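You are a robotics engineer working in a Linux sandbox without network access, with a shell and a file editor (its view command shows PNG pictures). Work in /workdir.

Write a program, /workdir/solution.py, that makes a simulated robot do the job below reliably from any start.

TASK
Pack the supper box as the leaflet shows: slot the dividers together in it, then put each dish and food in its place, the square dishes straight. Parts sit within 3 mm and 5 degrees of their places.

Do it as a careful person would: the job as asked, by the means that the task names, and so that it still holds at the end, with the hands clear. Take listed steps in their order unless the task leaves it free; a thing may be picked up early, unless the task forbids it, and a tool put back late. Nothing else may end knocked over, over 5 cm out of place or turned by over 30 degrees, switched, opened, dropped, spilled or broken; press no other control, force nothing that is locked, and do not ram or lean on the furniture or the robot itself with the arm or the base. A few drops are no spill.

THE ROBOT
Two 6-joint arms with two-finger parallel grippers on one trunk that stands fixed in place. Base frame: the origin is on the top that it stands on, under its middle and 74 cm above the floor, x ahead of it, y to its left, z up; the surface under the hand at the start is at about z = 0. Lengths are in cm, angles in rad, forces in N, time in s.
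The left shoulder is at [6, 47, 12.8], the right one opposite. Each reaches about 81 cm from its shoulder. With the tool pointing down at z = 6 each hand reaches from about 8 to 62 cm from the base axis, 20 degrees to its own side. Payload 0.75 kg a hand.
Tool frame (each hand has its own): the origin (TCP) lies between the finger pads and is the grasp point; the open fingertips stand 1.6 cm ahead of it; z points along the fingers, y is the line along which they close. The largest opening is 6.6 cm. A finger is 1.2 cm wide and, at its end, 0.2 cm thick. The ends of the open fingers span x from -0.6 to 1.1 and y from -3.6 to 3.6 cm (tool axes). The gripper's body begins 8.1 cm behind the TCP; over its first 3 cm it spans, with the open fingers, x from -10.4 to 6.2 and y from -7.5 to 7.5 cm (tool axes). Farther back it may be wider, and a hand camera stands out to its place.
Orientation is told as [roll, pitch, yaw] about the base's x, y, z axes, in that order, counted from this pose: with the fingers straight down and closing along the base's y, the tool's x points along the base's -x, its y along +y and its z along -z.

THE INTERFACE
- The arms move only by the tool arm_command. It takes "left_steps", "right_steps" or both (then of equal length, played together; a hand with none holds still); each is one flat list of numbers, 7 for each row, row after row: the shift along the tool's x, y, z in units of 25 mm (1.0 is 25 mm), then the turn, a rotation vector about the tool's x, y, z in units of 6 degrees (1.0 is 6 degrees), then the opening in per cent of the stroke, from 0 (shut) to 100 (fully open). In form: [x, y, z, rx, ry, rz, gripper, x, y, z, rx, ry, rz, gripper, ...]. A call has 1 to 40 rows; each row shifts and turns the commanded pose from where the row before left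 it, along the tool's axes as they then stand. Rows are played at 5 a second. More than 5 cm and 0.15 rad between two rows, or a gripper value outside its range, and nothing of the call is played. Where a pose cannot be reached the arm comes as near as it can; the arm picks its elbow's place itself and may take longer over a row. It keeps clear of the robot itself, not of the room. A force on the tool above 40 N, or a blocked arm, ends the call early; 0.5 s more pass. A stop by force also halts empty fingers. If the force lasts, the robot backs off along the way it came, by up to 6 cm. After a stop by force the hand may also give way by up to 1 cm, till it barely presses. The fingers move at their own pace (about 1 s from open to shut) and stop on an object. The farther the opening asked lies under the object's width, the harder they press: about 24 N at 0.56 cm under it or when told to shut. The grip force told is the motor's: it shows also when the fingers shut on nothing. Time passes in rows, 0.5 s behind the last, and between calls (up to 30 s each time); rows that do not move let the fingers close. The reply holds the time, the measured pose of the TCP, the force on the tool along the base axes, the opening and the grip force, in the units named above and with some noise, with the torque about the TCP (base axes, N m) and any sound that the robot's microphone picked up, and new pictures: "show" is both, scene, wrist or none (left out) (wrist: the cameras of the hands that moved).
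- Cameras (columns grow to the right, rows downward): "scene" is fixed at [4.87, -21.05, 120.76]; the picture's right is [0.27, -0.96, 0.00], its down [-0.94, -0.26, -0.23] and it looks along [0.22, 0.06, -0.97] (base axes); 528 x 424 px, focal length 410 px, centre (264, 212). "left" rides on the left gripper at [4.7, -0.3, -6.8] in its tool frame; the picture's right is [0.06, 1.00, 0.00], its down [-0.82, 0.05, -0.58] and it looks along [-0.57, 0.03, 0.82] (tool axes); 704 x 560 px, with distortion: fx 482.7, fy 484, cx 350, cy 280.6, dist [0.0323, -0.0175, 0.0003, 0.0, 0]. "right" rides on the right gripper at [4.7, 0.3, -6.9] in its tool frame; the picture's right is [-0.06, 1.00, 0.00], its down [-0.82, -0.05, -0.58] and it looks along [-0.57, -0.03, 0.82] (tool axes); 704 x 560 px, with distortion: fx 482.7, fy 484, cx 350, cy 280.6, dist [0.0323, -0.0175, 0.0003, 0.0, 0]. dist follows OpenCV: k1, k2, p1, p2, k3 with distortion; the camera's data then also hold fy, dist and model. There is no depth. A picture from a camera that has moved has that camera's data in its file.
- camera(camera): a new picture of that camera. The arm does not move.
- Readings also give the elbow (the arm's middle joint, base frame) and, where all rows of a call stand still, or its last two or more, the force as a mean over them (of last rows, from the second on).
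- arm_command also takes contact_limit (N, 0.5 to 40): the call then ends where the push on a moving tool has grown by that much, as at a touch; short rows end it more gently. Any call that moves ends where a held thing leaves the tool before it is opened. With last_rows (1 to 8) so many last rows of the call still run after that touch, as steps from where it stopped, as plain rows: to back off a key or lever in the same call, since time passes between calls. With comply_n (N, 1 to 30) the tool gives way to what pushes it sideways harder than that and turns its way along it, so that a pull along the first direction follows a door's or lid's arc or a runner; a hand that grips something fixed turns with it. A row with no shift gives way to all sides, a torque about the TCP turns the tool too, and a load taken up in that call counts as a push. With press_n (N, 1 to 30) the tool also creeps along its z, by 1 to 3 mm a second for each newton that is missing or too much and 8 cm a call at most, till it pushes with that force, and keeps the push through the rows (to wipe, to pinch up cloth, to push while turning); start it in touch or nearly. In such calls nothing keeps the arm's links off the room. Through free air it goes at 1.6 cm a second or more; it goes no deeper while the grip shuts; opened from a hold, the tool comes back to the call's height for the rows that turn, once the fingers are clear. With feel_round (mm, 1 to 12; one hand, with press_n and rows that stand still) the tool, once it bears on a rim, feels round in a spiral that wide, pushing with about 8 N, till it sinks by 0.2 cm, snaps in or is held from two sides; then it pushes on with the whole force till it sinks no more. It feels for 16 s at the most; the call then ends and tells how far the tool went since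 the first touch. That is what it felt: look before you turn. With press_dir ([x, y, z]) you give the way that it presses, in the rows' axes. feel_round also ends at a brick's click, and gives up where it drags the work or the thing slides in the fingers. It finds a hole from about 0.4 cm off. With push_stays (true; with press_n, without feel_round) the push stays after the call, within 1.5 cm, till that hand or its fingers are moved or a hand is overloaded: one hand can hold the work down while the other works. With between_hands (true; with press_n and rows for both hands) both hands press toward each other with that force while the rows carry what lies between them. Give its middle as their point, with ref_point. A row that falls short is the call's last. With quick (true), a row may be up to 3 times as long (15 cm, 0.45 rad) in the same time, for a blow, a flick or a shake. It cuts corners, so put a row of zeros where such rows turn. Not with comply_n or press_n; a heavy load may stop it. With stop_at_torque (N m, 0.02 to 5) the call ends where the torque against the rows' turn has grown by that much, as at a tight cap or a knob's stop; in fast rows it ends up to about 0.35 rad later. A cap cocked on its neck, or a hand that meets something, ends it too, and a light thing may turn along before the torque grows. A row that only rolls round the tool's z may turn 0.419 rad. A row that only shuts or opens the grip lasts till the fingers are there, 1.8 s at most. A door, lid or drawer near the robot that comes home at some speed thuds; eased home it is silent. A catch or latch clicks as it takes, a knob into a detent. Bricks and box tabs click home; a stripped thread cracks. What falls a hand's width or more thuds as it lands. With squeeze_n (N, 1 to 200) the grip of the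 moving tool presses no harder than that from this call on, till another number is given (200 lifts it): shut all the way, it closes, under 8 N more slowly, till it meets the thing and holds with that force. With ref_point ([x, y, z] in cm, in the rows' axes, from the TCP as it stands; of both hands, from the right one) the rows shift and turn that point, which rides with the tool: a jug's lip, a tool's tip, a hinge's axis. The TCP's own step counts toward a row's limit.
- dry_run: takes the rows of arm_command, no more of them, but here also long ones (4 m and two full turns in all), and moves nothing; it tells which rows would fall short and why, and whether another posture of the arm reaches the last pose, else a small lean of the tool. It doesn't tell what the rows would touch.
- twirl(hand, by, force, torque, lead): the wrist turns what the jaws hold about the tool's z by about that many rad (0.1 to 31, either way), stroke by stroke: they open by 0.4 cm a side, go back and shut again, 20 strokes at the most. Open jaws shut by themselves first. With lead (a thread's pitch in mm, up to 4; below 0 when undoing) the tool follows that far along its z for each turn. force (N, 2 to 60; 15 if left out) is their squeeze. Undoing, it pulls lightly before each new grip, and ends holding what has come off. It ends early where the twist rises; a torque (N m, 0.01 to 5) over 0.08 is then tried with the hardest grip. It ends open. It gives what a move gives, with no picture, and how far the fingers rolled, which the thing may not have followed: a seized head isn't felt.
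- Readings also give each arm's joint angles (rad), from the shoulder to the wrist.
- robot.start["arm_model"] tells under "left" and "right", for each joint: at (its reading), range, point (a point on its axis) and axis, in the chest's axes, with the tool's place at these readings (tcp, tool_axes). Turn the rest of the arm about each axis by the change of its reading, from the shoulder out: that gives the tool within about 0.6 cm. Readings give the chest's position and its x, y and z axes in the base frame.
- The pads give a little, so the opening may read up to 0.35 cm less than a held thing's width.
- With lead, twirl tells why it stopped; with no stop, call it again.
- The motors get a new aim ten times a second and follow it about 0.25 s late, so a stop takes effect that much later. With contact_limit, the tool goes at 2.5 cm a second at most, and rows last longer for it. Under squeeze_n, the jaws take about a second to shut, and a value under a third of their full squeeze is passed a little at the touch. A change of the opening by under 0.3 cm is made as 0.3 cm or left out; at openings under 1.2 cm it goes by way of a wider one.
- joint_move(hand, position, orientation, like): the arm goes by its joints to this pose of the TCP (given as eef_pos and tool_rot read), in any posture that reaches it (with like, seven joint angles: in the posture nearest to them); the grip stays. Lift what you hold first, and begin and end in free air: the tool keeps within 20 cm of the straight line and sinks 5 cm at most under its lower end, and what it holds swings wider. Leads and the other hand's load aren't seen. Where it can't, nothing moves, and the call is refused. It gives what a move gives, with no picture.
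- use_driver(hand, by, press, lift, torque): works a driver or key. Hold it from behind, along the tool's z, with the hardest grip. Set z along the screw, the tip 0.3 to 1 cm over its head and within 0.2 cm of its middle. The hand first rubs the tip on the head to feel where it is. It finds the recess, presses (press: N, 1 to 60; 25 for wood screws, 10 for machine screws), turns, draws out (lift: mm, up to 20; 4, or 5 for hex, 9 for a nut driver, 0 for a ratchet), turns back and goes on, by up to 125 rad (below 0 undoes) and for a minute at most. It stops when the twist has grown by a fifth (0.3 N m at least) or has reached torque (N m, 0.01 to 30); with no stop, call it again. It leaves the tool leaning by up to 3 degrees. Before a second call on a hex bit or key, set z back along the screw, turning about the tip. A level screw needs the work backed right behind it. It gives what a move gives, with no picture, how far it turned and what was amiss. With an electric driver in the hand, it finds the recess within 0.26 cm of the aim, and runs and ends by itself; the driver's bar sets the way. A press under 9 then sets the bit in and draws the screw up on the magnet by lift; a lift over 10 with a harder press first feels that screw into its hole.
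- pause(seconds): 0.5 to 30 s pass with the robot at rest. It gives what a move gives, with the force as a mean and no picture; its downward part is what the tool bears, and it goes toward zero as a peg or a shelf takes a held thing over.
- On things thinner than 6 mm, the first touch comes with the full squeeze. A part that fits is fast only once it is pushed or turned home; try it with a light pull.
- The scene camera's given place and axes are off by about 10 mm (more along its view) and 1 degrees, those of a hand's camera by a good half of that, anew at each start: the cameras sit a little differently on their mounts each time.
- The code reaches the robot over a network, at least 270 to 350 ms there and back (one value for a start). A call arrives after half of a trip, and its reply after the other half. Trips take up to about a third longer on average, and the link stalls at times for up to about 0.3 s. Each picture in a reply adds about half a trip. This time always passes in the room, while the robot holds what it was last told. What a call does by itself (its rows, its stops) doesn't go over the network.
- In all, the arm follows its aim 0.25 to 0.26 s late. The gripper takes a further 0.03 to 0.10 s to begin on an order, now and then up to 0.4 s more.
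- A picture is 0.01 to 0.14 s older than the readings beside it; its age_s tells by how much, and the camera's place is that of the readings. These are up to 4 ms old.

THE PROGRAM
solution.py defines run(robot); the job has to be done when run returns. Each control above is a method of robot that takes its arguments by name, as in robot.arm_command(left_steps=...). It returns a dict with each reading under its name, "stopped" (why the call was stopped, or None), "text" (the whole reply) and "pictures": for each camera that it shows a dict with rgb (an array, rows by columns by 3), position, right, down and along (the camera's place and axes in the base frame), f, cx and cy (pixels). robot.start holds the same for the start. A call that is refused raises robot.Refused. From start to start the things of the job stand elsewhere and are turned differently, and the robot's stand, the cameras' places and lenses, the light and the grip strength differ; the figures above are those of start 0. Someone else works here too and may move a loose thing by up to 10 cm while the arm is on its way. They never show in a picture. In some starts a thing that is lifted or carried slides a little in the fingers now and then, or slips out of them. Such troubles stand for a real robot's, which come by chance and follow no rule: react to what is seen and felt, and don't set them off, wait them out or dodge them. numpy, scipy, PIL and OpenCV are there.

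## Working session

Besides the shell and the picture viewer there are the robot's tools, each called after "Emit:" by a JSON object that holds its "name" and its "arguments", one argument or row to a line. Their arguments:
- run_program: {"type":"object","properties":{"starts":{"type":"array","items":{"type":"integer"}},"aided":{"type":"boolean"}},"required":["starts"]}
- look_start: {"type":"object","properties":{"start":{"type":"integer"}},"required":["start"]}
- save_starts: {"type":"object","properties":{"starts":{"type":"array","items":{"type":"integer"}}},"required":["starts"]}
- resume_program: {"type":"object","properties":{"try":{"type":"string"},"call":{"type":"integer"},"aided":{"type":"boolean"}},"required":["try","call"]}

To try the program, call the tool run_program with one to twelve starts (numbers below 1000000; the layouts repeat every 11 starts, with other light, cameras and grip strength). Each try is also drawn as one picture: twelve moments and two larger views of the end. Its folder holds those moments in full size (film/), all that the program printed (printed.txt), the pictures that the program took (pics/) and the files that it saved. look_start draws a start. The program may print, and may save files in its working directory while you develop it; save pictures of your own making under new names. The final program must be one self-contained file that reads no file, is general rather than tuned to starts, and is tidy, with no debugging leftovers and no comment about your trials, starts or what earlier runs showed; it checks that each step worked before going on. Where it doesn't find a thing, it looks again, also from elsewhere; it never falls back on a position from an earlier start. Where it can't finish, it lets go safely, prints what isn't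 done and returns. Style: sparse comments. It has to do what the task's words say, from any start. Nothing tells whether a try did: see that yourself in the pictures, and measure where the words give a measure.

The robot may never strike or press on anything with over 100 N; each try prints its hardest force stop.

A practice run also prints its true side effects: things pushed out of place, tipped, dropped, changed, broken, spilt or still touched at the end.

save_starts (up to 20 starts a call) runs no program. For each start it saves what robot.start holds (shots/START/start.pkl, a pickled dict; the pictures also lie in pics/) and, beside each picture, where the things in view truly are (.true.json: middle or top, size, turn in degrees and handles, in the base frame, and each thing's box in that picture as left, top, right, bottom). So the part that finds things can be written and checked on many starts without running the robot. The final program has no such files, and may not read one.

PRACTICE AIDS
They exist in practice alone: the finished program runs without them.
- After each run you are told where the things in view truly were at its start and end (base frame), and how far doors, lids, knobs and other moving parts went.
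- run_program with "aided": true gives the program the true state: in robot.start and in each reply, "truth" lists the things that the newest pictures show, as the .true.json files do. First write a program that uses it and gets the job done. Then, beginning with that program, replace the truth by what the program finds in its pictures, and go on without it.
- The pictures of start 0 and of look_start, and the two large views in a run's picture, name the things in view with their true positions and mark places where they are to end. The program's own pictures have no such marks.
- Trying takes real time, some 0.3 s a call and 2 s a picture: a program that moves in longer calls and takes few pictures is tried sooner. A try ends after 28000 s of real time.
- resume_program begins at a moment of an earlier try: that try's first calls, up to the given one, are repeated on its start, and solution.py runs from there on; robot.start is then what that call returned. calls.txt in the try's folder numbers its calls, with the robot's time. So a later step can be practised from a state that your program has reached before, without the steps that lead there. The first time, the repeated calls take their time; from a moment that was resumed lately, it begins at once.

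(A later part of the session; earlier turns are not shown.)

```bash
cd /workdir; cat src/50_things.py src/60_motion.py
```

```text
# ---------------------------------------------------------------- things

ANY = (-999, 999)
BLUE, GREEN, YELLOW = ((205, 270), (0.2, 2), ANY), ((52, 160), (0.2, 2), ANY), ((37, 60), (0.5, 2), (0.6, 9))
WHITE, PINK, RED = (ANY, (-1, 0.24), (0.6, 9)), ((-40, 16), (0.09, 0.42), (0.7, 9)), ((-20, 4), (0.4, 2), ANY)
ORANGE, OCHRE = ((13, 24.5), (0.42, 2), (0.85, 9)), ((32.5, 41), (0.44, 0.75), (0.7, 9))
BROWN, CREAM, BLACK = ((12, 28), (0.25, 2), (0.25, 0.95)), ((34, 46), (0.2, 0.5), (0.85, 9)), (ANY, ANY, (-1, 0.48))
UMBER, PAPER, GLOSS = ((0, 50), ANY, (0, 0.75)), (ANY, (-1, 0.13), (0.7, 9)), (ANY, ANY, ANY, (-1, 0.25))


def lathe(*profile):
    """A round body from its radii at some heights."""
    angles = np.arange(40) * np.pi / 20
    return np.vstack([np.c_[r * np.cos(angles), r * np.sin(angles), np.full(40, z)] for r, z in profile])


def square(*profile):
    return np.vstack([grid((-r, r), (-r, r), [z]) for r, z in profile])


def pillow(size, radius=0.0):
    ball = unit(grid(*[(0, 0.41, 1)] * 3)[1:]) * radius + np.array(size) / 2 - radius
    return np.unique(np.vstack([ball * signs for signs in corners((2, 2, 2))]), axis=0) + [0, 0, size[2] / 2]


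class Kind:
    """A shape of convex, coloured parts, with its origin in the middle of its bounds.

    It looks the same after a turn by period degrees, and may lie in one of the falls (attitude, odds)."""

    def __init__(self, name, period, falls, parts, marks=(), walls=0, floors=(0, 1.2), screens=(), sheen=None):
        self.name, self.period, self.floors, self.sheen = name, period * DEG, floors, sheen
        self.rests = [(np.eye(4), 1), *falls]
        self.size = np.ptp(np.vstack([part for part, _ in parts]), axis=0)
        self.parts = [(part - [0, 0, self.size[2] / 2], colour) for part, colour in [*parts, *marks]]
        self.solids, self.screens = len(parts), list(screens)
        self.points = np.vstack([part for part, _ in self.parts])
        self.radius = length(self.points).max()
        x, y, z = self.size / 2
        self.hull = grid(np.linspace(-x, x, int(x) + 2), (-y, y), (-z, z))
        self.blocks = [block(0, 0, 0, x, y, z) if period else block(0, 0, 0, x, z)]
        if walls:
            self.blocks = [(turn(Z, k * 2 * np.pi / walls) @ shift(x - 0.16), np.array([0.16, x * np.tan(np.pi / walls), z]))
                           for k in range(walls)]

    def foot(self, pose):
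        return moved(pose, self.points)[:, 2].min()

    def resting(self, pose, floor):
        return shift(z=floor - self.foot(pose)) @ pose

    def outline(self, pose, count, blocks=(), marks=True):
        """Points, tangents and part numbers of the edges that a camera sees of the shape at this pose."""
        parts = [part for part, _ in self.parts[:None if marks else self.solids]]
        spacing = 2 * np.pi * min(self.radius, 7) / length(pose[:3, 3]) / count
        pieces, fronts = [], []
        for k in np.argsort([length(moved(pose, part).mean(0)) for part in parts]):
            pixels = np.float32(project(np.eye(3), moved(pose, parts[k])) * 500)
            ring = parts[k][cv2.convexHull(pixels, returnPoints=False)[:, 0]]
            runs, rays = np.roll(ring, -1, 0) - ring, unit(moved(pose, ring))
            planes = np.cross(rays, np.roll(rays, -1, 0))
            ends = np.cumsum(length(planes))
            places = np.arange(spacing / 2, ends[-1], spacing)
            side = np.searchsorted(ends, places)
            points = ring[side] + runs[side] * (1 - (ends[side] - places) / length(planes)[side])[:, None]
            seen = ~blocked([*blocks, *carried(pose, self.screens)], np.zeros((1, 3)), moved(pose, points))
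            for front in fronts:
                seen &= (unit(moved(pose, points)) @ front.T).min(1) < -0.005
            fronts.append(unit(planes))
            pieces.append((points[seen], unit(runs[side])[seen], np.full(seen.sum(), k)))
        return map(np.concatenate, zip(*pieces))

    def tints(self, view, pixels, parts):
        """How well the pixels, a row for each point, have the colour of that point's part."""
        fit = np.zeros(pixels.shape[:2], np.float32)
        for k in np.unique(parts):
            fit[parts == k] = sample(tint(view, self.sheen or self.parts[k][1]), pixels[parts == k])
        return fit

    def match(self, view, pose, reach, blocks=()):
        points, tangents, parts = self.outline(pose, 40 + 12 * min(self.radius, 7), blocks)

        def strength(lines, colours):
            step, outward = colours[:, 4:] - colours[:, :-4], 2.5 * (lines[:, 2:3] - lines[:, :1])
            inside, outside = (self.tints(view, lines[:, 2:-2] + way * outward, parts) for way in (-1, 1))
            rise = np.sqrt(length(2 * step - step.mean(2, keepdims=True)) / 7)
            return rise * (1 + (inside - outside) * (0.8 if reach > 3 else 0.3))

        return view.match(pose, points, tangents, reach, strength)

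    def sides(self, view, pose, steps, width, blocks, marks):
        """Colour fit just inside and just outside the outline for each shift, where it is seen, and the parts."""
        back = inverse(view.camera)
        count = (20 + 3 * min(self.radius, 7)) * np.clip(0.3 / width, 0.5, 2)
        points, tangents, parts = self.outline(back @ pose, count, carried(back, blocks), marks)
        points, tangents = moved(back @ pose, points), tangents @ (back @ pose)[:3, :3].T
        pixels = project(view.lens, points[:, None] + steps @ back[:3, :3].T)
        outward = (unit(np.cross(tangents, points))[:, :2] * width * view.lens[0, 0] / points[:, 2:])[:, None]
        seen = ~marked(view.hidden, pixels) & (points[:, 2:] > 2)
        return self.tints(view, pixels - outward, parts), self.tints(view, pixels + outward, parts), seen, parts

    def contrast(self, views, pose, steps, width=0.3, blocks=(), fees=0.0):
        """How well the right colours end at the outline, at the best shift of the pose, and that pose."""
        total, count = 0, 0
        for view in views:
            inside, outside, seen, _ = self.sides(view, pose, steps, width, blocks, False)
            total, count = total + ((inside - outside) * seen).sum(0), count + np.maximum(seen.sum(0), 0.7 * len(seen))
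        scores = total / np.maximum(count, 1) - fees
        return scores.max(), shift(*steps[scores.argmax()]) @ pose

    def colouring(self, views, pose, blocks=()):
        """How well each colour shows, in the part where it shows best."""
        samples = [self.sides(view, pose, np.zeros((1, 3)), 0.13, blocks, True) for view in views]
        inside, _, seen, parts = map(np.concatenate, zip(*samples))
        inside, parts, best = inside[seen], parts[seen[:, 0]], {}
        for k in np.unique(parts):
            colour = self.parts[k][1]
            best[colour] = max(best.get(colour, 0), min(1, 2 * inside[parts == k].mean()))
        return np.mean([*best.values()] or [0])

    def fit(self, views, pose, spread, reaches, blocks=(), play=0.04, frame=np.eye(4)):
        """Returns the fitted pose and the share of the outline that lies on edges."""
        screens = {view: carried(inverse(view.camera), blocks) for view in views}
        return refine(pose, spread, reaches, [(view, view.camera) for view in views],
                      lambda view, at, reach: self.match(view, at, reach, screens[view]), play, frame)[:2]

    def end_edges(self, view, pose, slips, blocks):
        """For each slip of a divider along itself, how many points of its ends lie on an edge that reddens outward."""
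        back = inverse(view.camera)
        points, tangents, _ = self.outline(back @ pose, 250, carried(back, blocks))
        points, tangents = (part[np.abs(tangents[:, 0]) < 0.5] for part in (points, tangents))
        pixels = view.pixels(moved(pose, points[:, None] + slips[:, None] * [1, 0, 0]))
        along = view.pixels(moved(pose, points + 0.01 * tangents)) - view.pixels(moved(pose, points))
        outward = unit(along)[:, None, ::-1] * [2, -2]
        red = np.log(cv2.GaussianBlur(np.float32(view.rgb[..., 0]), (0, 0), 0.8) + 15)
        rises = sample(red, pixels + outward) - sample(red, pixels - outward)
        return (np.clip(rises / 0.4, -0.5, 1) * ~marked(view.hidden, pixels)).sum(0)

    def fit_strip(self, views, start, across, blocks):
        """Fits a divider, then its ends apart; returns its pose, the share on edges and whether the ends were clear."""
        pose, _ = self.fit(views, start, [across, across, 0.6, 0.001, 0.08, across / 12], (25, 12, 6, 3), blocks, 0.02, level(start))
        pose, slips = pose @ shift(offset(pose, start)[0]), np.linspace(-1.5, 1.5, 61)
        votes = sum(self.end_edges(view, pose, slips, blocks) for view in views) - 3 * slips ** 2
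        pose = pose @ shift(slips[votes.argmax()])
        pose, share = self.fit(views, pose, [0.1, 0.3, 0.3, 0.001, 0.03, 0.02], (8, 5, 3, 3), blocks, 0.02, level(pose))
        return pose, share, votes.max() > 10 and share > 0.7

    def confirm(self, views, pose, blocks):
        """Fits the shape at rest close to a pose; returns a score up to 1 and the pose."""
        pose, share = self.fit(views, pose, [1, 1, 0.06, 0.01, 0.01, 0.3], (9, 5, 3, 3), blocks)
        if 0.3 < share < 0.8 and len(views) > 1:
            loose = [1, 1, 0.6] + [0.8 / self.radius] * 3
            leaning, better = self.fit(views, pose, loose, (9, 9, 5, 3, 3), blocks)
            pose, share = (leaning, better - 0.12) if better - 0.12 > share else (pose, share)
        contrast, _ = self.contrast(views, pose, np.zeros((1, 3)), blocks=blocks)
        _, odds = max(self.rests, key=lambda rest: np.abs(rest[0][2, :2]) @ np.abs(pose[2, :2]) + rest[0][2, 2] * pose[2, 2])
        spine = moved(pose, np.linspace(-0.45, 0.45, 9)[:, None] * self.size * [1, 0, 0])
        odds *= np.median(distance_to(blocks, spine[:, None])) > 0.2 and self.foot(pose) > -0.7
        return odds * share * self.colouring(views, pose, blocks) * min(1, 0.4 + 1.5 * contrast), pose

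    def align(self, views, near, attitude, floor, blocks):
        """The best contrast and pose at rest in an attitude, about a level pose."""
        stages = [(np.arange(0, max(self.period if abs(attitude[2, 2]) > 0.5 else 2 * np.pi, 0.02) - 0.01, 15 * DEG), 2, 2)]
        if self.radius > 6:
            stages = [(np.array([-3, 0, 3]) * DEG, 7, 5), (np.arange(-2, 3) * DEG, 2, 1)]
        for yaws, along, across in stages:
            steps = grid(np.linspace(-along, along, 17), np.arange(-across, across + 0.1, 0.25), [0]) @ near[:3, :3].T
            poses = [self.resting(near @ turn(Z, yaw) @ attitude, floor) for yaw in yaws]
            contrast, pose = max((self.contrast(views, pose, steps, blocks=blocks) for pose in poses), key=first)
            near = flat(*pose[:2, 3], heading(pose))
        return contrast, pose

    def seek(self, views, near, blocks=(), floors=None):
        """The best score and pose of the shape at rest about a level pose."""
        best = 0, None
        for (attitude, odds), floor in itertools.product(self.rests, floors or self.floors):
            contrast, pose = self.align(views, near, attitude, floor, blocks) if best[0] < odds else (0, None)
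            if contrast > 0.1:
                best = max(best, self.confirm(views, pose, blocks), key=first)
        return best

    def spot(self, views, blocks, count, within=True):
        """Scores and poses at the likeliest places in a part of the map, the best first."""
        height, found = self.size[2] * 0.6 + min(self.floors), []
        for colour, part in {colour: part for part, colour in self.parts[self.solids - 1::-1]}.items():
            charts, seen = map(np.array, zip(*[view.from_above(tint(view, colour), height) for view in views]))
            weights = np.array([view.weight(MAP) for view in views]) * seen
            chart = (charts * weights).sum(0) / (weights.sum(0) + 0.1) * within
            chart[distance_to(blocks, MAP[..., None, :] + [0, 0, 1.7]) < 0] = 0
            extent = np.ptp(part, axis=0)[:2]
            size = np.maximum(0.8 * extent, extent - 1.2) + 0.4
            for near in rectangles(chart, size, 1.8, 1 if self.radius < 6 else 45, count):
                chosen = best_views(views, moved(near, corners(self.size * [0.7, 0.7, 0])) + [0, 0, height], blocks)
                for yaw in (0, np.pi)[:1 + (self.period > 4)] if chosen else ():
                    found.append(self.seek(chosen, near @ turn(Z, yaw), blocks))
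        return sorted([pair for pair in found if pair[0]], key=first, reverse=True)


def best_views(views, points, blocks, count=3):
    worth = [view.weight(points).mean() * (view.sees(points) & ~blocked(blocks, view.camera[None, :3, 3], points)).mean() ** 3
             for view in views]
    return [views[k] for k in np.argsort(worth)[::-1][:count] if worth[k] > 0.15 * max(worth)]


def dish(name, colour, rim):
    return Kind(name, 90, [(ON_SIDE, 0.6), (UPSIDE_DOWN, 0.65)], [(square((2.45, 0), (2.84, 1.78)), colour)],
                [(square((2.81, 1.79)), rim), (square((2.58, 1.8)), colour)], walls=4)


ON_SIDE, ON_END, UPSIDE_DOWN = turn(X, np.pi / 2), turn(Y, np.pi / 2), turn(X, np.pi)
WHITE_DISH, GREEN_DISH = dish('white dish', WHITE, BLUE), dish('green dish', GREEN, UMBER)
BOWL = Kind('blue bowl', 0, [(ON_SIDE, 0.7), (UPSIDE_DOWN, 0.8)],
            [(lathe((1.98, 0), (2.41, 0.44), (2.79, 2.45), (2.74, 2.5)), BLUE)], walls=8)
RADISH = Kind('radish', 0, [(ON_SIDE, 0.95)], [(lathe((1.52, 0), (1.75, 0.26), (1.75, 2.84), (1.52, 3.1)), OCHRE)])
SALMON = Kind('salmon', 180, [(ON_SIDE, 0.85), (ON_END, 0.85)], [(pillow((4.02, 2.63, 2.3), 0.45), ORANGE)])
OMELETTE = Kind('omelette', 180, [(ON_SIDE, 0.85), (ON_END, 0.85)], [(pillow((3.8, 2.8, 2.42), 0.53), YELLOW)])
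RICE = Kind('rice cake', 0, [(ON_SIDE, 0.8), (UPSIDE_DOWN, 0.7)],
            [(lathe((2.53, 0), (2.69, 0.34), (2.69, 2.63), (2.54, 2.89)), WHITE),
             (lathe((0.28, 2.85), (0.66, 3.03), (0.81, 3.31), (0.66, 3.59), (0.28, 3.78)), RED)])
POT = Kind('soy pot', 0, [(ON_SIDE, 0.95)],
           [(lathe((1.51, 0), (1.87, 0.38), (1.87, 3.18), (1.7, 3.68)), BROWN),
            (lathe((1.78, 3.68), (1.78, 4.1)), CREAM), (lathe((0.27, 4.1), (0.5, 4.92)), BROWN)])
SWEET = Kind('bean sweet', 0, [(UPSIDE_DOWN, 0.8)],
             [(lathe((1.8, 0), (2.39, 0.45), (2.43, 1.1), (2.27, 1.9), (1.66, 2.6), (0.8, 2.98), (0.1, 3.1)), PINK)])
LONG_DIVIDER, SHORT_DIVIDER = (
    Kind(name, 180, [(ON_SIDE, 0.9)], [(pillow((span, 0.6, 3.6)), BLACK)], floors=(0, 0.6, 1.6, BOX_HEIGHT), sheen=GLOSS)
    for name, span in (('long divider', 26.8), ('short divider', 17.8)))

NOTCHES = {LONG_DIVIDER: grid((-4.6, 4.6), [0], (0.5, 0.9, 1.3)), SHORT_DIVIDER: grid([0], [0], (-0.5, -0.9, -1.3))}


def notched(kind, views, pose):
    """How much lighter than the divider around them the places of its notches are."""
    points = moved(pose, NOTCHES[kind][:, None] + grid(np.linspace(-1.2, 1.2, 13), [0], [0]))
    lines = np.vstack([sample(view.rgb[..., 0], view.pixels(points)) * view.sees(points).all(1)[:, None] for view in views])
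    return (lines[:, 4:-4].max(1) - np.maximum(lines[:, 0], lines[:, -1]).astype(float)).mean()


RACK_SLOTS = ((LONG_DIVIDER, 4.45), (SHORT_DIVIDER, 0), (SHORT_DIVIDER, -4.45))
RACK = block(0, 0, -1.6, 7.5, 6.1, 0.8)
FULL_RACK = Kind('rack', 360, [], [(pillow(kind.size) + [0, y, 0], BLACK) for kind, y in RACK_SLOTS],
                 floors=(0.6,), screens=[RACK])
BOARD = Kind('board', 180, [], [(pillow((25, 17, 1.2), 0.2), CREAM)], floors=(0,))
LEAFLET = Kind('leaflet', 360, [], [(np.array([[x, y, z] for x in (-21, 21) for y, z in ((-9.6, 0), (4.3, 26.2))]), PAPER)])
LEAFLET_STAND = [(shift(y=-2.65) @ turn(X, 62 * DEG) @ shift(z=-2), np.array([21.2, 15, 2.1])), block(0, 4, -3, 21.2, 6, 10)]


def spot_leaflet(views):
    """The pose of the leaflet, which faces the robot from the far side, and the share of its outline seen."""
    pose = shift(65, -5, 13.3)
    for reach in ((15, 36), (7.5, 7.5)):
        steps = grid(*[np.arange(-far, far + 1, 1.5) for far in reach], [0])
        _, pose = max((LEAFLET.contrast(views, flat(*pose[:2, 3], yaw * DEG, 13.3), steps, 1.2)
                       for yaw in range(-115, -64, 5)), key=first)
    views = sorted(views, key=lambda view: -LEAFLET.contrast([view], pose, np.zeros((1, 3)), 1.2)[0])[:5]
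    return LEAFLET.fit(views, pose, [2, 2, 0, 0, 0, 0.1], (25, 12, 6, 3), play=0.1)

# ---------------------------------------------------------------- moving and looking

TRAVEL_HEIGHT = 7.0
POLE = [block(0, 0, 60, 2.5, 60), block(0, 0, 2, 5, 2.5)]
BEHIND_POLE = [block(-10, 0, 60, 10, 4, 60)]
STANDS = [part for y in (47, -47) for part in (block(6, y, 8, 5.5, 8), block(6, y, 1, 9.7, 1.5))]
BACK_OF_TABLE = [block(66, 0, 14, 17, 90, 14)]
PANTRY_CORNERS = [block(74, 52, 5, 10, 20, 5), block(74, -62, 10, 10, 21, 10.5)]
TABLE = grid(np.arange(2, 72, 4), np.arange(-70, 54, 4), [1.5])


class Cell:
    """The two arms and what stands in their way."""

    def __init__(self, robot):
        self.arms = [Arm(robot, 'left'), Arm(robot, 'right')]
        self.random = np.random.default_rng(0)
        self.furniture = BACK_OF_TABLE
        self.box = None

    def other(self, arm):
        return self.arms[arm is self.arms[0]]

    def nearer(self, point):
        return sorted(self.arms, key=lambda arm: length(arm.shoulder[:3, 3] - point))

    def leeway(self, centres, radii):
        return np.minimum(distance_to(self.furniture + POLE + BEHIND_POLE, centres, radii),
                          distance_to(STANDS, centres[..., :-6, :], radii[:-6]))

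    def room(self, arm, joints, floor=TRAVEL_HEIGHT, mate=None):
        """How far the arm is, at these joints, from the floor level, the furniture and the other arm."""
        centres, radii = arm.balls(joints)
        room = self.leeway(centres, radii) - 1.4
        others, sizes = self.other(arm).balls(mate)
        squares = ((centres ** 2).sum(-1)[..., None] + (others ** 2).sum(-1)[..., None, :]
                   - 2 * centres @ np.swapaxes(others, -1, -2))
        room = np.minimum(room, (np.sqrt(np.abs(squares)) - radii[:, None] - sizes).min((-1, -2)) - 2)
        return np.minimum(room, (centres[..., 2] - radii).min(-1) - floor)

    def route(self, arm, goal):
        """Joint positions that lead to goal through free air, or None."""
        def folded(joints, share):
            return joints + share * (PARKED - joints) * [0, 1, 1, 1, 1, 0]

        start = arm.joints
        needed = max(min(0, self.room(arm, np.array([start, goal])).min() - 0.2), -1.3)
        middle = (start + goal) / 2
        ways = [[]] + [[folded(middle, share)] for share in (0.15, 0.3, 0.6)]
        ways += [[folded(start, share), folded(goal, share)] for share in (0.2, 0.5, 1)]
        for near in ([middle], [folded(start, 0.3), folded(goal, 0.3)]):
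            ways += list(near + self.random.normal(0, 0.45, (60, len(near), 6)) * [1, 0.6, 0.6, 1, 1, 2])
        for way in ways:
            stops = [start, *way, goal]
            joints = np.vstack([np.linspace(a, b, int(np.abs(b - a).max() / 0.06) + 4)[1:]
                                for a, b in zip(stops, stops[1:])])
            if all(map(within_limits, way)) and outreach(joints).min() > 6 and self.room(arm, joints).min() > needed:
                return stops[1:]
        return None

    def travel(self, arm, goal):
        way = self.route(arm, goal)
        if way is None and self.park(self.other(arm)):
            way = self.route(arm, goal)
        if way is None:
            raise Trouble(f'the {arm.name} arm has no free way')
        arm.follow(way, 2.5 if arm.held else 4.0)
        arm.swing()

    def park(self, arm):
        """Folds an empty arm away; tells whether it moved."""
        way = None if arm.held or np.abs(arm.joints - PARKED).max() < 0.1 else self.route(arm, PARKED)
        if way:
            arm.follow(way, 4.0)
        return bool(way)

    def viewpoints(self, arm, points, distance, elevation, blocks=(), count=1500, targets=None):
        """Random joint positions that aim the camera at the targets, with the points that each sees."""
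        targets = points.mean(0)[None] if targets is None else targets
        azimuth, roll = self.random.uniform(-np.pi, np.pi, (2, count))
        cameras = turn(Z, azimuth) @ turn(Y, np.pi / 2 + self.random.uniform(*elevation, count) * DEG) @ turn(Z, roll)
        cameras[:, :3, 3] = (self.random.choice(targets, count)
                             - self.random.uniform(*distance, (count, 1)) * cameras[:, :3, 2])
        cameras = cameras @ turn(X, -self.random.uniform(0.02, 0.25, count))
        joints = arm.solve(cameras @ inverse(arm.mount))
        good = within_limits(joints) & (distance_to(STANDS, moved(cameras @ inverse(arm.mount), GRIPPER[:, :3])) > 9)
        joints, cameras = joints[good], cameras[good]
        seen = ~marked(finger_mask(arm, FULL_OPENING, 20), project(arm.lens, moved(inverse(cameras), points)))
        eyes = cameras[:, None, :3, 3]
        seen &= ~blocked([*blocks, *POLE], eyes, points[None])
        centres, radii = self.other(arm).balls()
        for centre, radius in zip(centres[radii > 0], radii[radii > 0]):
            part = np.clip(((centre - eyes) * (points - eyes)).sum(2) / ((points - eyes) ** 2).sum(2), 0, 1)
            seen &= length(eyes + part[..., None] * (points - eyes) - centre) > radius + 0.5
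        return joints, cameras, seen

    def snap(self, arm):
        view = arm.picture()
        self.other(arm).read(arm.reply)
        view.mate = self.other(arm).joints
        view.hide(self.other(arm))
        return view

    def visit(self, arm, joints, costs):
        """Takes a picture from the cheapest of the joint positions that can be reached."""
        order = np.argsort(costs)[:150]
        order = order[np.isfinite(costs[order])]
        for k in order[self.room(arm, joints[order]) > 0.5][:4] if len(order) else ():
            way = self.route(arm, joints[k])
            if way:
                arm.jaws = FULL_OPENING
                try:
                    arm.follow(way, 4.0)
                    return self.snap(arm)
                except Trouble as trouble:
                    print(f'Looking round: {trouble}.')
        return None

    def look(self, arm, points, distance, elevation, blocks=(), unlike=None, axis=np.zeros(3)):
        """Takes a picture of the points, from another side (of axis) than the view unlike; None if it cannot."""
        joints, cameras, seen = self.viewpoints(arm, points, distance, elevation, [*blocks, *self.furniture])
        rays, across = cameras[:, :3, 3] - points.mean(0), np.eye(3) - np.outer(axis, axis)
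        costs = 10 * (1 - seen.mean(1)) + 0.25 * length(joints - arm.joints) + 0.06 * length(rays)
        if unlike:
            costs += 4 * np.maximum(unit(rays @ across) @ unit((unlike.camera[:3, 3] - points.mean(0)) @ across), 0.3)
        return self.visit(arm, joints, np.where(seen.mean(1) > 0.4, costs, np.inf))

    def survey(self, count, views=()):
        """Adds pictures from high up, count for each arm, of the parts of the table seen least."""
        views = list(views)
        for arm in self.arms:
            self.park(self.other(arm))
            side = TABLE[TABLE[:, 1] * np.sign(arm.shoulder[1, 3]) > -12]
            for _ in range(count):
                joints, cameras, seen = self.viewpoints(arm, side, (38, 56), (50, 90), count=3000, targets=side)
                lack = np.maximum(1 - sum(view.weight(side) * view.sees(side) for view in views), 0.05)
                gain = np.minimum(view_weight(cameras[:, None, :3, 3] - side) * seen, lack).sum(1)
                views += filter(None, [self.visit(arm, joints, 2 * length(joints - arm.joints) - gain)])
        return views

    def calibration_poses(self, arm, count):
        """Views of the box that differ as much as can be, in a short order."""
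        joints, _, seen = self.viewpoints(arm, moved(self.box, BOX_RIM), (24, 48), (38, 90), self.furniture, 5000)
        joints = joints[np.argsort(-seen.mean(1))[:max((seen.mean(1) > 0.7).sum(), 60)][:400]]
        joints = joints[self.room(arm, joints) > 3]
        if len(joints) < count:
            raise Trouble(f'the {arm.name} arm cannot look at the box')
        scaled = joints * [3, 1.5, 1.5, 1, 1, 0.6]
        chosen = [0]
        while len(chosen) < count:
            chosen.append(length(scaled[:, None] - scaled[chosen]).min(1).argmax())
        poses, rest = [arm.joints], list(joints[chosen])
        while rest:
            poses.append(rest.pop(length(np.array(rest) - poses[-1]).argmin()))
        return poses[1:]

    def calibrate(self):
        """Calibrates both arms on the box and returns the pictures taken, or None if they do not agree."""
        for arm in self.arms:
            arm.set_errors(np.zeros(18))
        views, sightings = self.survey(3), []
        fingers = {arm: measure_fingers([view for view in views if view.arm is arm]) for arm in self.arms}
        self.box = spot_box(views)
        if self.box is None:
            return None
        for arm in self.arms[::-1]:
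            self.park(self.other(arm))
            own = []
            for joints in self.calibration_poses(arm, 10):
                for view in filter(None, [self.visit(arm, joints[None], np.zeros(1))]):
                    views.append(view)
                    own += filter(None, [sight_box(view, self.box)])
                    self.box = adjust([arm], self.box, own, fingers) if own else self.box
            if len(own) < 6:
                return None
            sightings += own
            fingers[arm] = measure_fingers([view for view in views if view.arm is arm])
            balance([view for view in views if view.arm is arm])
        self.box = adjust(self.arms, self.box, sightings, fingers)
        misfits = [np.median(np.abs(matches.misses(inverse(view.camera) @ self.box))) for view, matches in sightings]
        for view in views:
            view.hide(self.other(view.arm))
        note('calibrated', self.box, len(sightings), max(misfits))
        return views if sorted(misfits)[-2] < 2 else None
```

```bash
cd /workdir; cat src/70_job.py
```

```text
# ---------------------------------------------------------------- the job

def grips(width, height, depth, offsets=(0,), attitude=np.eye(4), fee=0.0):
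    """Tool poses in a thing's frame that reach depth beyond a point at height, with their widths and costs."""
    return [(attitude @ shift(along, 0, height) @ pointing(0, tilt * DEG) @ shift(z=depth), width,
             fee + ((tilt + 7 * along) / (15 if along else 35)) ** 2)
            for along in offsets for tilt in (0, 15, -15, 30, -30, 40, -40, 50, -50)]


class Thing:
    """Something to be packed: its place in the box, the ways to grip it, and where it was last seen."""

    def __init__(self, kind, x, y, raised, squeeze, ways, yaw=0.0):
        self.kind, self.squeeze = kind, squeeze
        self.place = flat(x, y, yaw, BOX_FLOOR + raised + kind.size[2] / 2)
        self.spins = turn(Z, np.arange(0, 6.28, kind.period or 15 * DEG))
        if kind is RADISH:
            self.spins = np.vstack([self.spins, self.spins @ UPSIDE_DOWN])
        tools, self.widths, self.fees = map(np.array, zip(*ways))
        self.grips = self.spins @ tools[:, None]
        self.divider = kind in (LONG_DIVIDER, SHORT_DIVIDER)
        # A divider is let go while it still stands proud, and only from a grip at its middle.
        self.drop = shift(z=2.4 * self.divider)
        self.ends = grid((-kind.size[0] / 2, kind.size[0] / 2), [0], [-kind.size[2] / 2])
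        self.pose, self.sure, self.done, self.tries = None, False, False, 0


def supper():
    """The things in the order of the leaflet."""
    def dish_grips(width, rim, depth):
        return grips(width, rim, depth) + grips(width - 0.2, 0, 0.4, attitude=UPSIDE_DOWN, fee=6)

    def slice_grips(kind):
        return grips(kind.size[1], 0.3, 0.25) + grips(kind.size[0], 0.3, 0.25, attitude=turn(Z, np.pi / 2), fee=0.7)

    def round_grips(width, height):
        return grips(width, height, 0.3) + grips(width, -height, 0.3, attitude=UPSIDE_DOWN, fee=6)

    def strip_grips(*offsets):
        """By the faces from the top edge or, if it lies flat, by both edges."""
        return grips(0.6, 0.5, 0.7, offsets[:3]) + [
            way for side in (ON_SIDE, inverse(ON_SIDE)) for depth, fee in ((0.15, 3), (-0.1, 5))
            for way in grips(3.6, 0, depth, offsets, side, fee)]

    long, short = strip_grips(0, 6, -6, 11, -11), strip_grips(0, 6, -6)
    column, row, dish_floor = 9.2, 4.65, 0.52
    return [Thing(LONG_DIVIDER, 0, 0, 0, 200, long),
            Thing(SHORT_DIVIDER, -4.6, 0, 0, 200, short, np.pi / 2),
            Thing(SHORT_DIVIDER, 4.6, 0, 0, 200, short, np.pi / 2),
            Thing(GREEN_DISH, column, row, 0, 10, dish_grips(5.6, 0.9, 0.6)),
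            Thing(WHITE_DISH, 0, row, 0, 10, dish_grips(5.6, 0.9, 0.6)),
            Thing(BOWL, -column, row, 0, 10, dish_grips(5.3, 1.25, 0.8)),
            Thing(OMELETTE, column, row, dish_floor, 4, slice_grips(OMELETTE)),
            Thing(SALMON, 0, row, dish_floor, 4, slice_grips(SALMON)),
            Thing(RADISH, -column, row, dish_floor, 4, grips(3.5, 0.85, 0.3)),
            Thing(SWEET, column, -row, 0, 4, round_grips(4.8, -0.3)),
            Thing(POT, 0, -row, 0, 8, round_grips(3.75, -0.15)),
            Thing(RICE, -column, -row, 0, 4, round_grips(5.25, -0.1))]


def strain(arm, tools):
    """How hard it is for an arm to come down to each tool pose; inf where it cannot."""
    joints, slant = arm.solve(np.array([tools, shift(z=TRAVEL_HEIGHT) @ tools])), np.abs(tools[..., 2, 1])
    good = within_limits(joints).all(0) & (np.ptp(joints, axis=0).max(-1) < 1) & (slant < 0.45)
    return np.where(good, stiffness(joints).sum(0) + 20 * slant ** 2, np.inf)


def stiffness(joints):
    """A cost that grows toward the ends of the joints' ranges."""
    return np.exp(np.minimum(np.abs(joints - (JOINT_LOW + JOINT_HIGH) / 2) - (JOINT_HIGH - JOINT_LOW) / 2, 1) / 0.15).sum(-1)


def cheapest(costs):
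    return np.unravel_index(np.argmin(costs), np.shape(costs))


class Finder(Cell):
    """Keeps track of the box and the things."""

    def __init__(self, robot):
        super().__init__(robot)
        self.things, self.fixtures = supper(), []

    def obstacles(self, but=None, sure=False):
        things = [thing for thing in self.things if thing is not but and thing.pose is not None and thing.sure >= sure]
        return (carried(self.box, BOX_WALLS) + self.fixtures
                + [part for thing in things for part in carried(thing.pose, thing.kind.blocks)])

    def in_box(self, pose):
        return (np.abs((inverse(self.box) @ pose)[:2, 3]) < np.array(BOX_INSIDE) / 2 + 1).all()

    def miss(self, thing):
        """The shift and turn of a thing from its place."""
        steps = np.array([offset(self.box @ thing.place @ spin, thing.pose) for spin in thing.spins])
        return steps[length(steps[:, 3:]).argmin()]

    def slotted(self, thing, pose):
        """For each end of a divider at a pose, whether it is in its slot."""
        ends = np.abs(moved(inverse(self.box @ thing.place) @ pose, thing.ends) - thing.ends * [0, 0, 1])
        near = np.abs(ends - thing.ends[1] * [1, 0, 0]) < [1.5, 0.33, SLOT_DEPTH - 0.15]
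        return near.all(1) & thing.divider & (lean(pose) < 20 * DEG)

    def in_place(self, thing):
        """What has been put right more often is judged by limits nearer to those of the task."""
        step, slack = self.miss(thing), min(0.14 + 0.035 * thing.tries, 0.29)
        note('miss', thing.kind.name, step[:3], step[3:] / DEG, thing.tries)
        if thing.divider:
            return self.slotted(thing, thing.pose).all() and moved(thing.pose, thing.ends)[:, 2].max() < BOX_FLOOR + slack
        return (length(step[:2]) < slack and abs(step[2]) < 0.4 and length(step[3:5]) < 12 * DEG
                and abs(step[5]) * bool(thing.kind.period) < 16 * slack * DEG)

    def awkwardness(self, box):
        """How hard the places are to reach; the box looks the same from both ends."""
        return sum(min((strain(arm, box @ thing.place @ thing.grips).min(1) + thing.fees * thing.widths).min()
                       for arm in self.arms) for thing in self.things[3:])

    def take_stock(self):
        """Calibrates, then notes where everything seems to be."""
        views = self.calibrate() or self.calibrate() or self.calibrate()
        if not views:
            raise Trouble('the arms could not be calibrated on the box')
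        self.box = min(self.box, self.box @ turn(Z, np.pi), key=self.awkwardness)
        leaflet, share = spot_leaflet(views)
        if share < 0.6:
            views = self.survey(3, views)
            leaflet, share = spot_leaflet(views)
        note('leaflet', leaflet, share)
        stand = carried(leaflet, LEAFLET_STAND)
        if share > 0.4:
            self.furniture = stand + PANTRY_CORNERS
        taken = [(self.box, np.array([14.4, 9.9, BOX_HEIGHT]))] + stand + PANTRY_CORNERS + POLE + STANDS
        for _, pose in BOARD.spot(views, taken, 2)[:1]:
            self.fixtures += carried(pose, BOARD.blocks)
        for score, pose in FULL_RACK.spot(views, taken, 4)[:1]:
            note('rack', pose, score)
            self.fixtures += carried(pose, [RACK])
            taken += carried(pose, FULL_RACK.blocks)
            for thing, (_, y) in zip(self.things, RACK_SLOTS):
                thing.pose = pose @ shift(y=y)
        found = [(score, thing, pose) for thing in self.things[3:] for score, pose in thing.kind.spot(views, taken, 6)]
        for _, thing, pose in sorted(found, key=first, reverse=True):
            if thing.pose is None and all(other.pose is None or length((other.pose - pose)[:2, 3]) > 3
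                                          for other in self.things):
                thing.pose = pose
        for thing in self.things[3:]:
            try:
                self.locate(thing)
            except Trouble as trouble:
                print(f'Taking stock: {trouble}.')

    def anchor(self, view):
        """Corrects the camera pose of a picture by the box in it."""
        screens = [part for thing in self.things if thing.pose is not None and not thing.divider
                   for part in carried(thing.pose, thing.kind.blocks)]
        screens += [(arm.load(), arm.held.kind.size / 2) for arm in self.arms if arm.held]
        screens = carried(inverse(self.box), screens)
        divided = all(thing.pose is not None and self.in_box(thing.pose) for thing in self.things[:3])
        seen, share, matches = refine(self.box, [0.4, 0.4, 0.15, 0.005, 0.005, 0.012], (25, 12, 6, 3, 3), [(view, view.camera)],
                                      functools.partial(match_box, blocks=screens, divided=divided))
        step = offset(self.box, seen)
        note('anchor', view, share, matches[0].sought, step[:3], step[3:] / DEG)
        if share < 0.4 or length(step[:2]) > 1 or abs(step[5]) > 3 * DEG:
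            self.find_box()
            raise Trouble('the box was not where it had been')
        view.correction = self.box @ inverse(seen)

    def fit_divider(self, thing, views, pose, across):
        """Fits a divider at the box, leaving out what is as black as it: the rim, the outside and the other dividers."""
        for view in views:
            for at, half in carried(self.box, BOX_WALLS):
                outside = (view.camera - at)[:2, 3] @ (at - self.box)[:2, 3] > 0
                view.cover([(at, half) if outside else (shift(z=half[2] - 0.05) @ at, half * [1, 1, 0.02])])
            for other in self.things[:3]:
                if other is not thing and other.done:
                    view.cover(carried(other.pose, other.kind.blocks))
        return thing.kind.fit_strip(views, pose, across, self.obstacles(thing))

    def as_read(self, view, pose):
        """Where a pose in the box lies by the readings of the arm that took the picture."""
        if self.in_box(pose):
            self.anchor(view)
        return inverse(view.correction) @ pose

    def move_box(self, box):
        for thing in self.things:
            if thing.pose is not None and self.in_box(thing.pose):
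                thing.pose = box @ inverse(self.box) @ thing.pose
        self.box = box

    def follow_box(self, views):
        """Takes the box to be where anchored pictures show it; returns the change."""
        drift = np.mean([offset(self.box, inverse(view.correction) @ self.box) for view in views], 0)
        change = self.box @ flat(*drift[[0, 1, 5]]) @ inverse(self.box)
        self.move_box(change @ self.box)
        return change

    def find_box(self):
        arms = [arm for arm in self.nearer(self.box[:3, 3]) if not arm.held]
        for spread in (1, 1.5):
            views = self.inspect(moved(self.box, BOX_RIM * [spread, spread, 1]), 32 * spread, arms, [])
            for start in filter(np.any, [self.box, spot_box(views)]) if views else ():
                start = start @ turn(Z, np.pi * (start[:2, 0] @ self.box[:2, 0] < 0))
                box, share, _ = refine(start, [2, 2, 0, 0, 0, 0.1], (45, 25, 12, 6, 3, 3),
                                       [(view, view.camera) for view in views], match_box, 0.1)
                note('find_box', share, offset(self.box, box))
                if share > 0.6:
                    return self.move_box(box)
        raise Trouble('the box was not found again')

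    def inspect(self, points, distance, arms, blocks, axis=np.zeros(3)):
        """Two pictures of the points from different sides, or none."""
        for elevation, farther in ((60, 8), (35, 22)):
            for arm in arms:
                self.park(self.other(arm))
                top = self.look(arm, points, (distance, distance + farther), (elevation, 90), blocks)
                side = top and self.look(arm, points, (distance, distance + 20), (35, 75), blocks, top, axis)
                if side:
                    return [top, side]
        return []

    def examine(self, thing, pose):
        """Looks for a thing at and around a pose; tells whether it is there."""
        kind, blocks, boxed = thing.kind, self.obstacles(thing, sure=not thing.divider), self.in_box(pose)
        views = self.inspect(moved(pose, corners(kind.size + [1.5, 1.5, 0])), 18 + 0.45 * kind.size[0],
                             self.nearer(pose[:3, 3]), blocks, pose[:3, 0] * thing.divider)
        if not views:
            return False
        for view in views if boxed else ():
            self.anchor(view)
        if self.slotted(thing, pose).any():
            upright = righted(pose) @ turn(Y, -np.arcsin(pose[2, 0]))
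            fits = [self.fit_divider(thing, views, start, 0.2) for start in (upright, self.box @ thing.place)]
            options = [(share * kind.colouring(views, found, blocks), found) for found, share, _ in fits]
        else:
            options = [kind.confirm(views, pose, blocks)]
        if max(options, key=first)[0] < (0.5 if boxed else 0.75):
            options += kind.spot(views, blocks, 2, length(MAP - pose[:3, 3]) < 14)
        score, found = max(options, key=first)
        note('examine', kind, views, score, found)
        if score < 0.4:
            return False
        if thing.divider and lean(found) > 50 * DEG:
            note('notches', notched(kind, views, found), notched(kind, views, found @ UPSIDE_DOWN))
            found = max(found, found @ UPSIDE_DOWN, key=functools.partial(notched, kind, views))
        thing.pose, thing.sure = found, length((found - pose)[:3, 3]) < 3
        self.follow_box(views)
        return True

    def guesses(self, thing):
        """Where a thing may be: where it was last, else nearby, else anywhere on the table."""
        last = thing.pose
        if last is not None:
            yield last
        for count in (0, 2, 4)[last is None:]:
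            views = self.survey(count) if count else self.inspect(last[:3, 3] + grid((-12, 0, 12), (-12, 0, 12), [0]), 36,
                                                                  self.nearer(last[:3, 3]), [])
            spots = thing.kind.spot(views, self.obstacles(thing, sure=not thing.divider), 6) if views else []
            yield from [pose for score, pose in spots if score > 0.2][:1 + count]

    def locate(self, thing):
        empty = []
        for pose in self.guesses(thing):
            if sum(length((pose - other)[:2, 3]) < 3 for other in empty) < 2:
                if self.examine(thing, pose):
                    return
                empty.append(pose)
        thing.pose = None
        raise Trouble(f'the {thing.kind.name} was not found')
```

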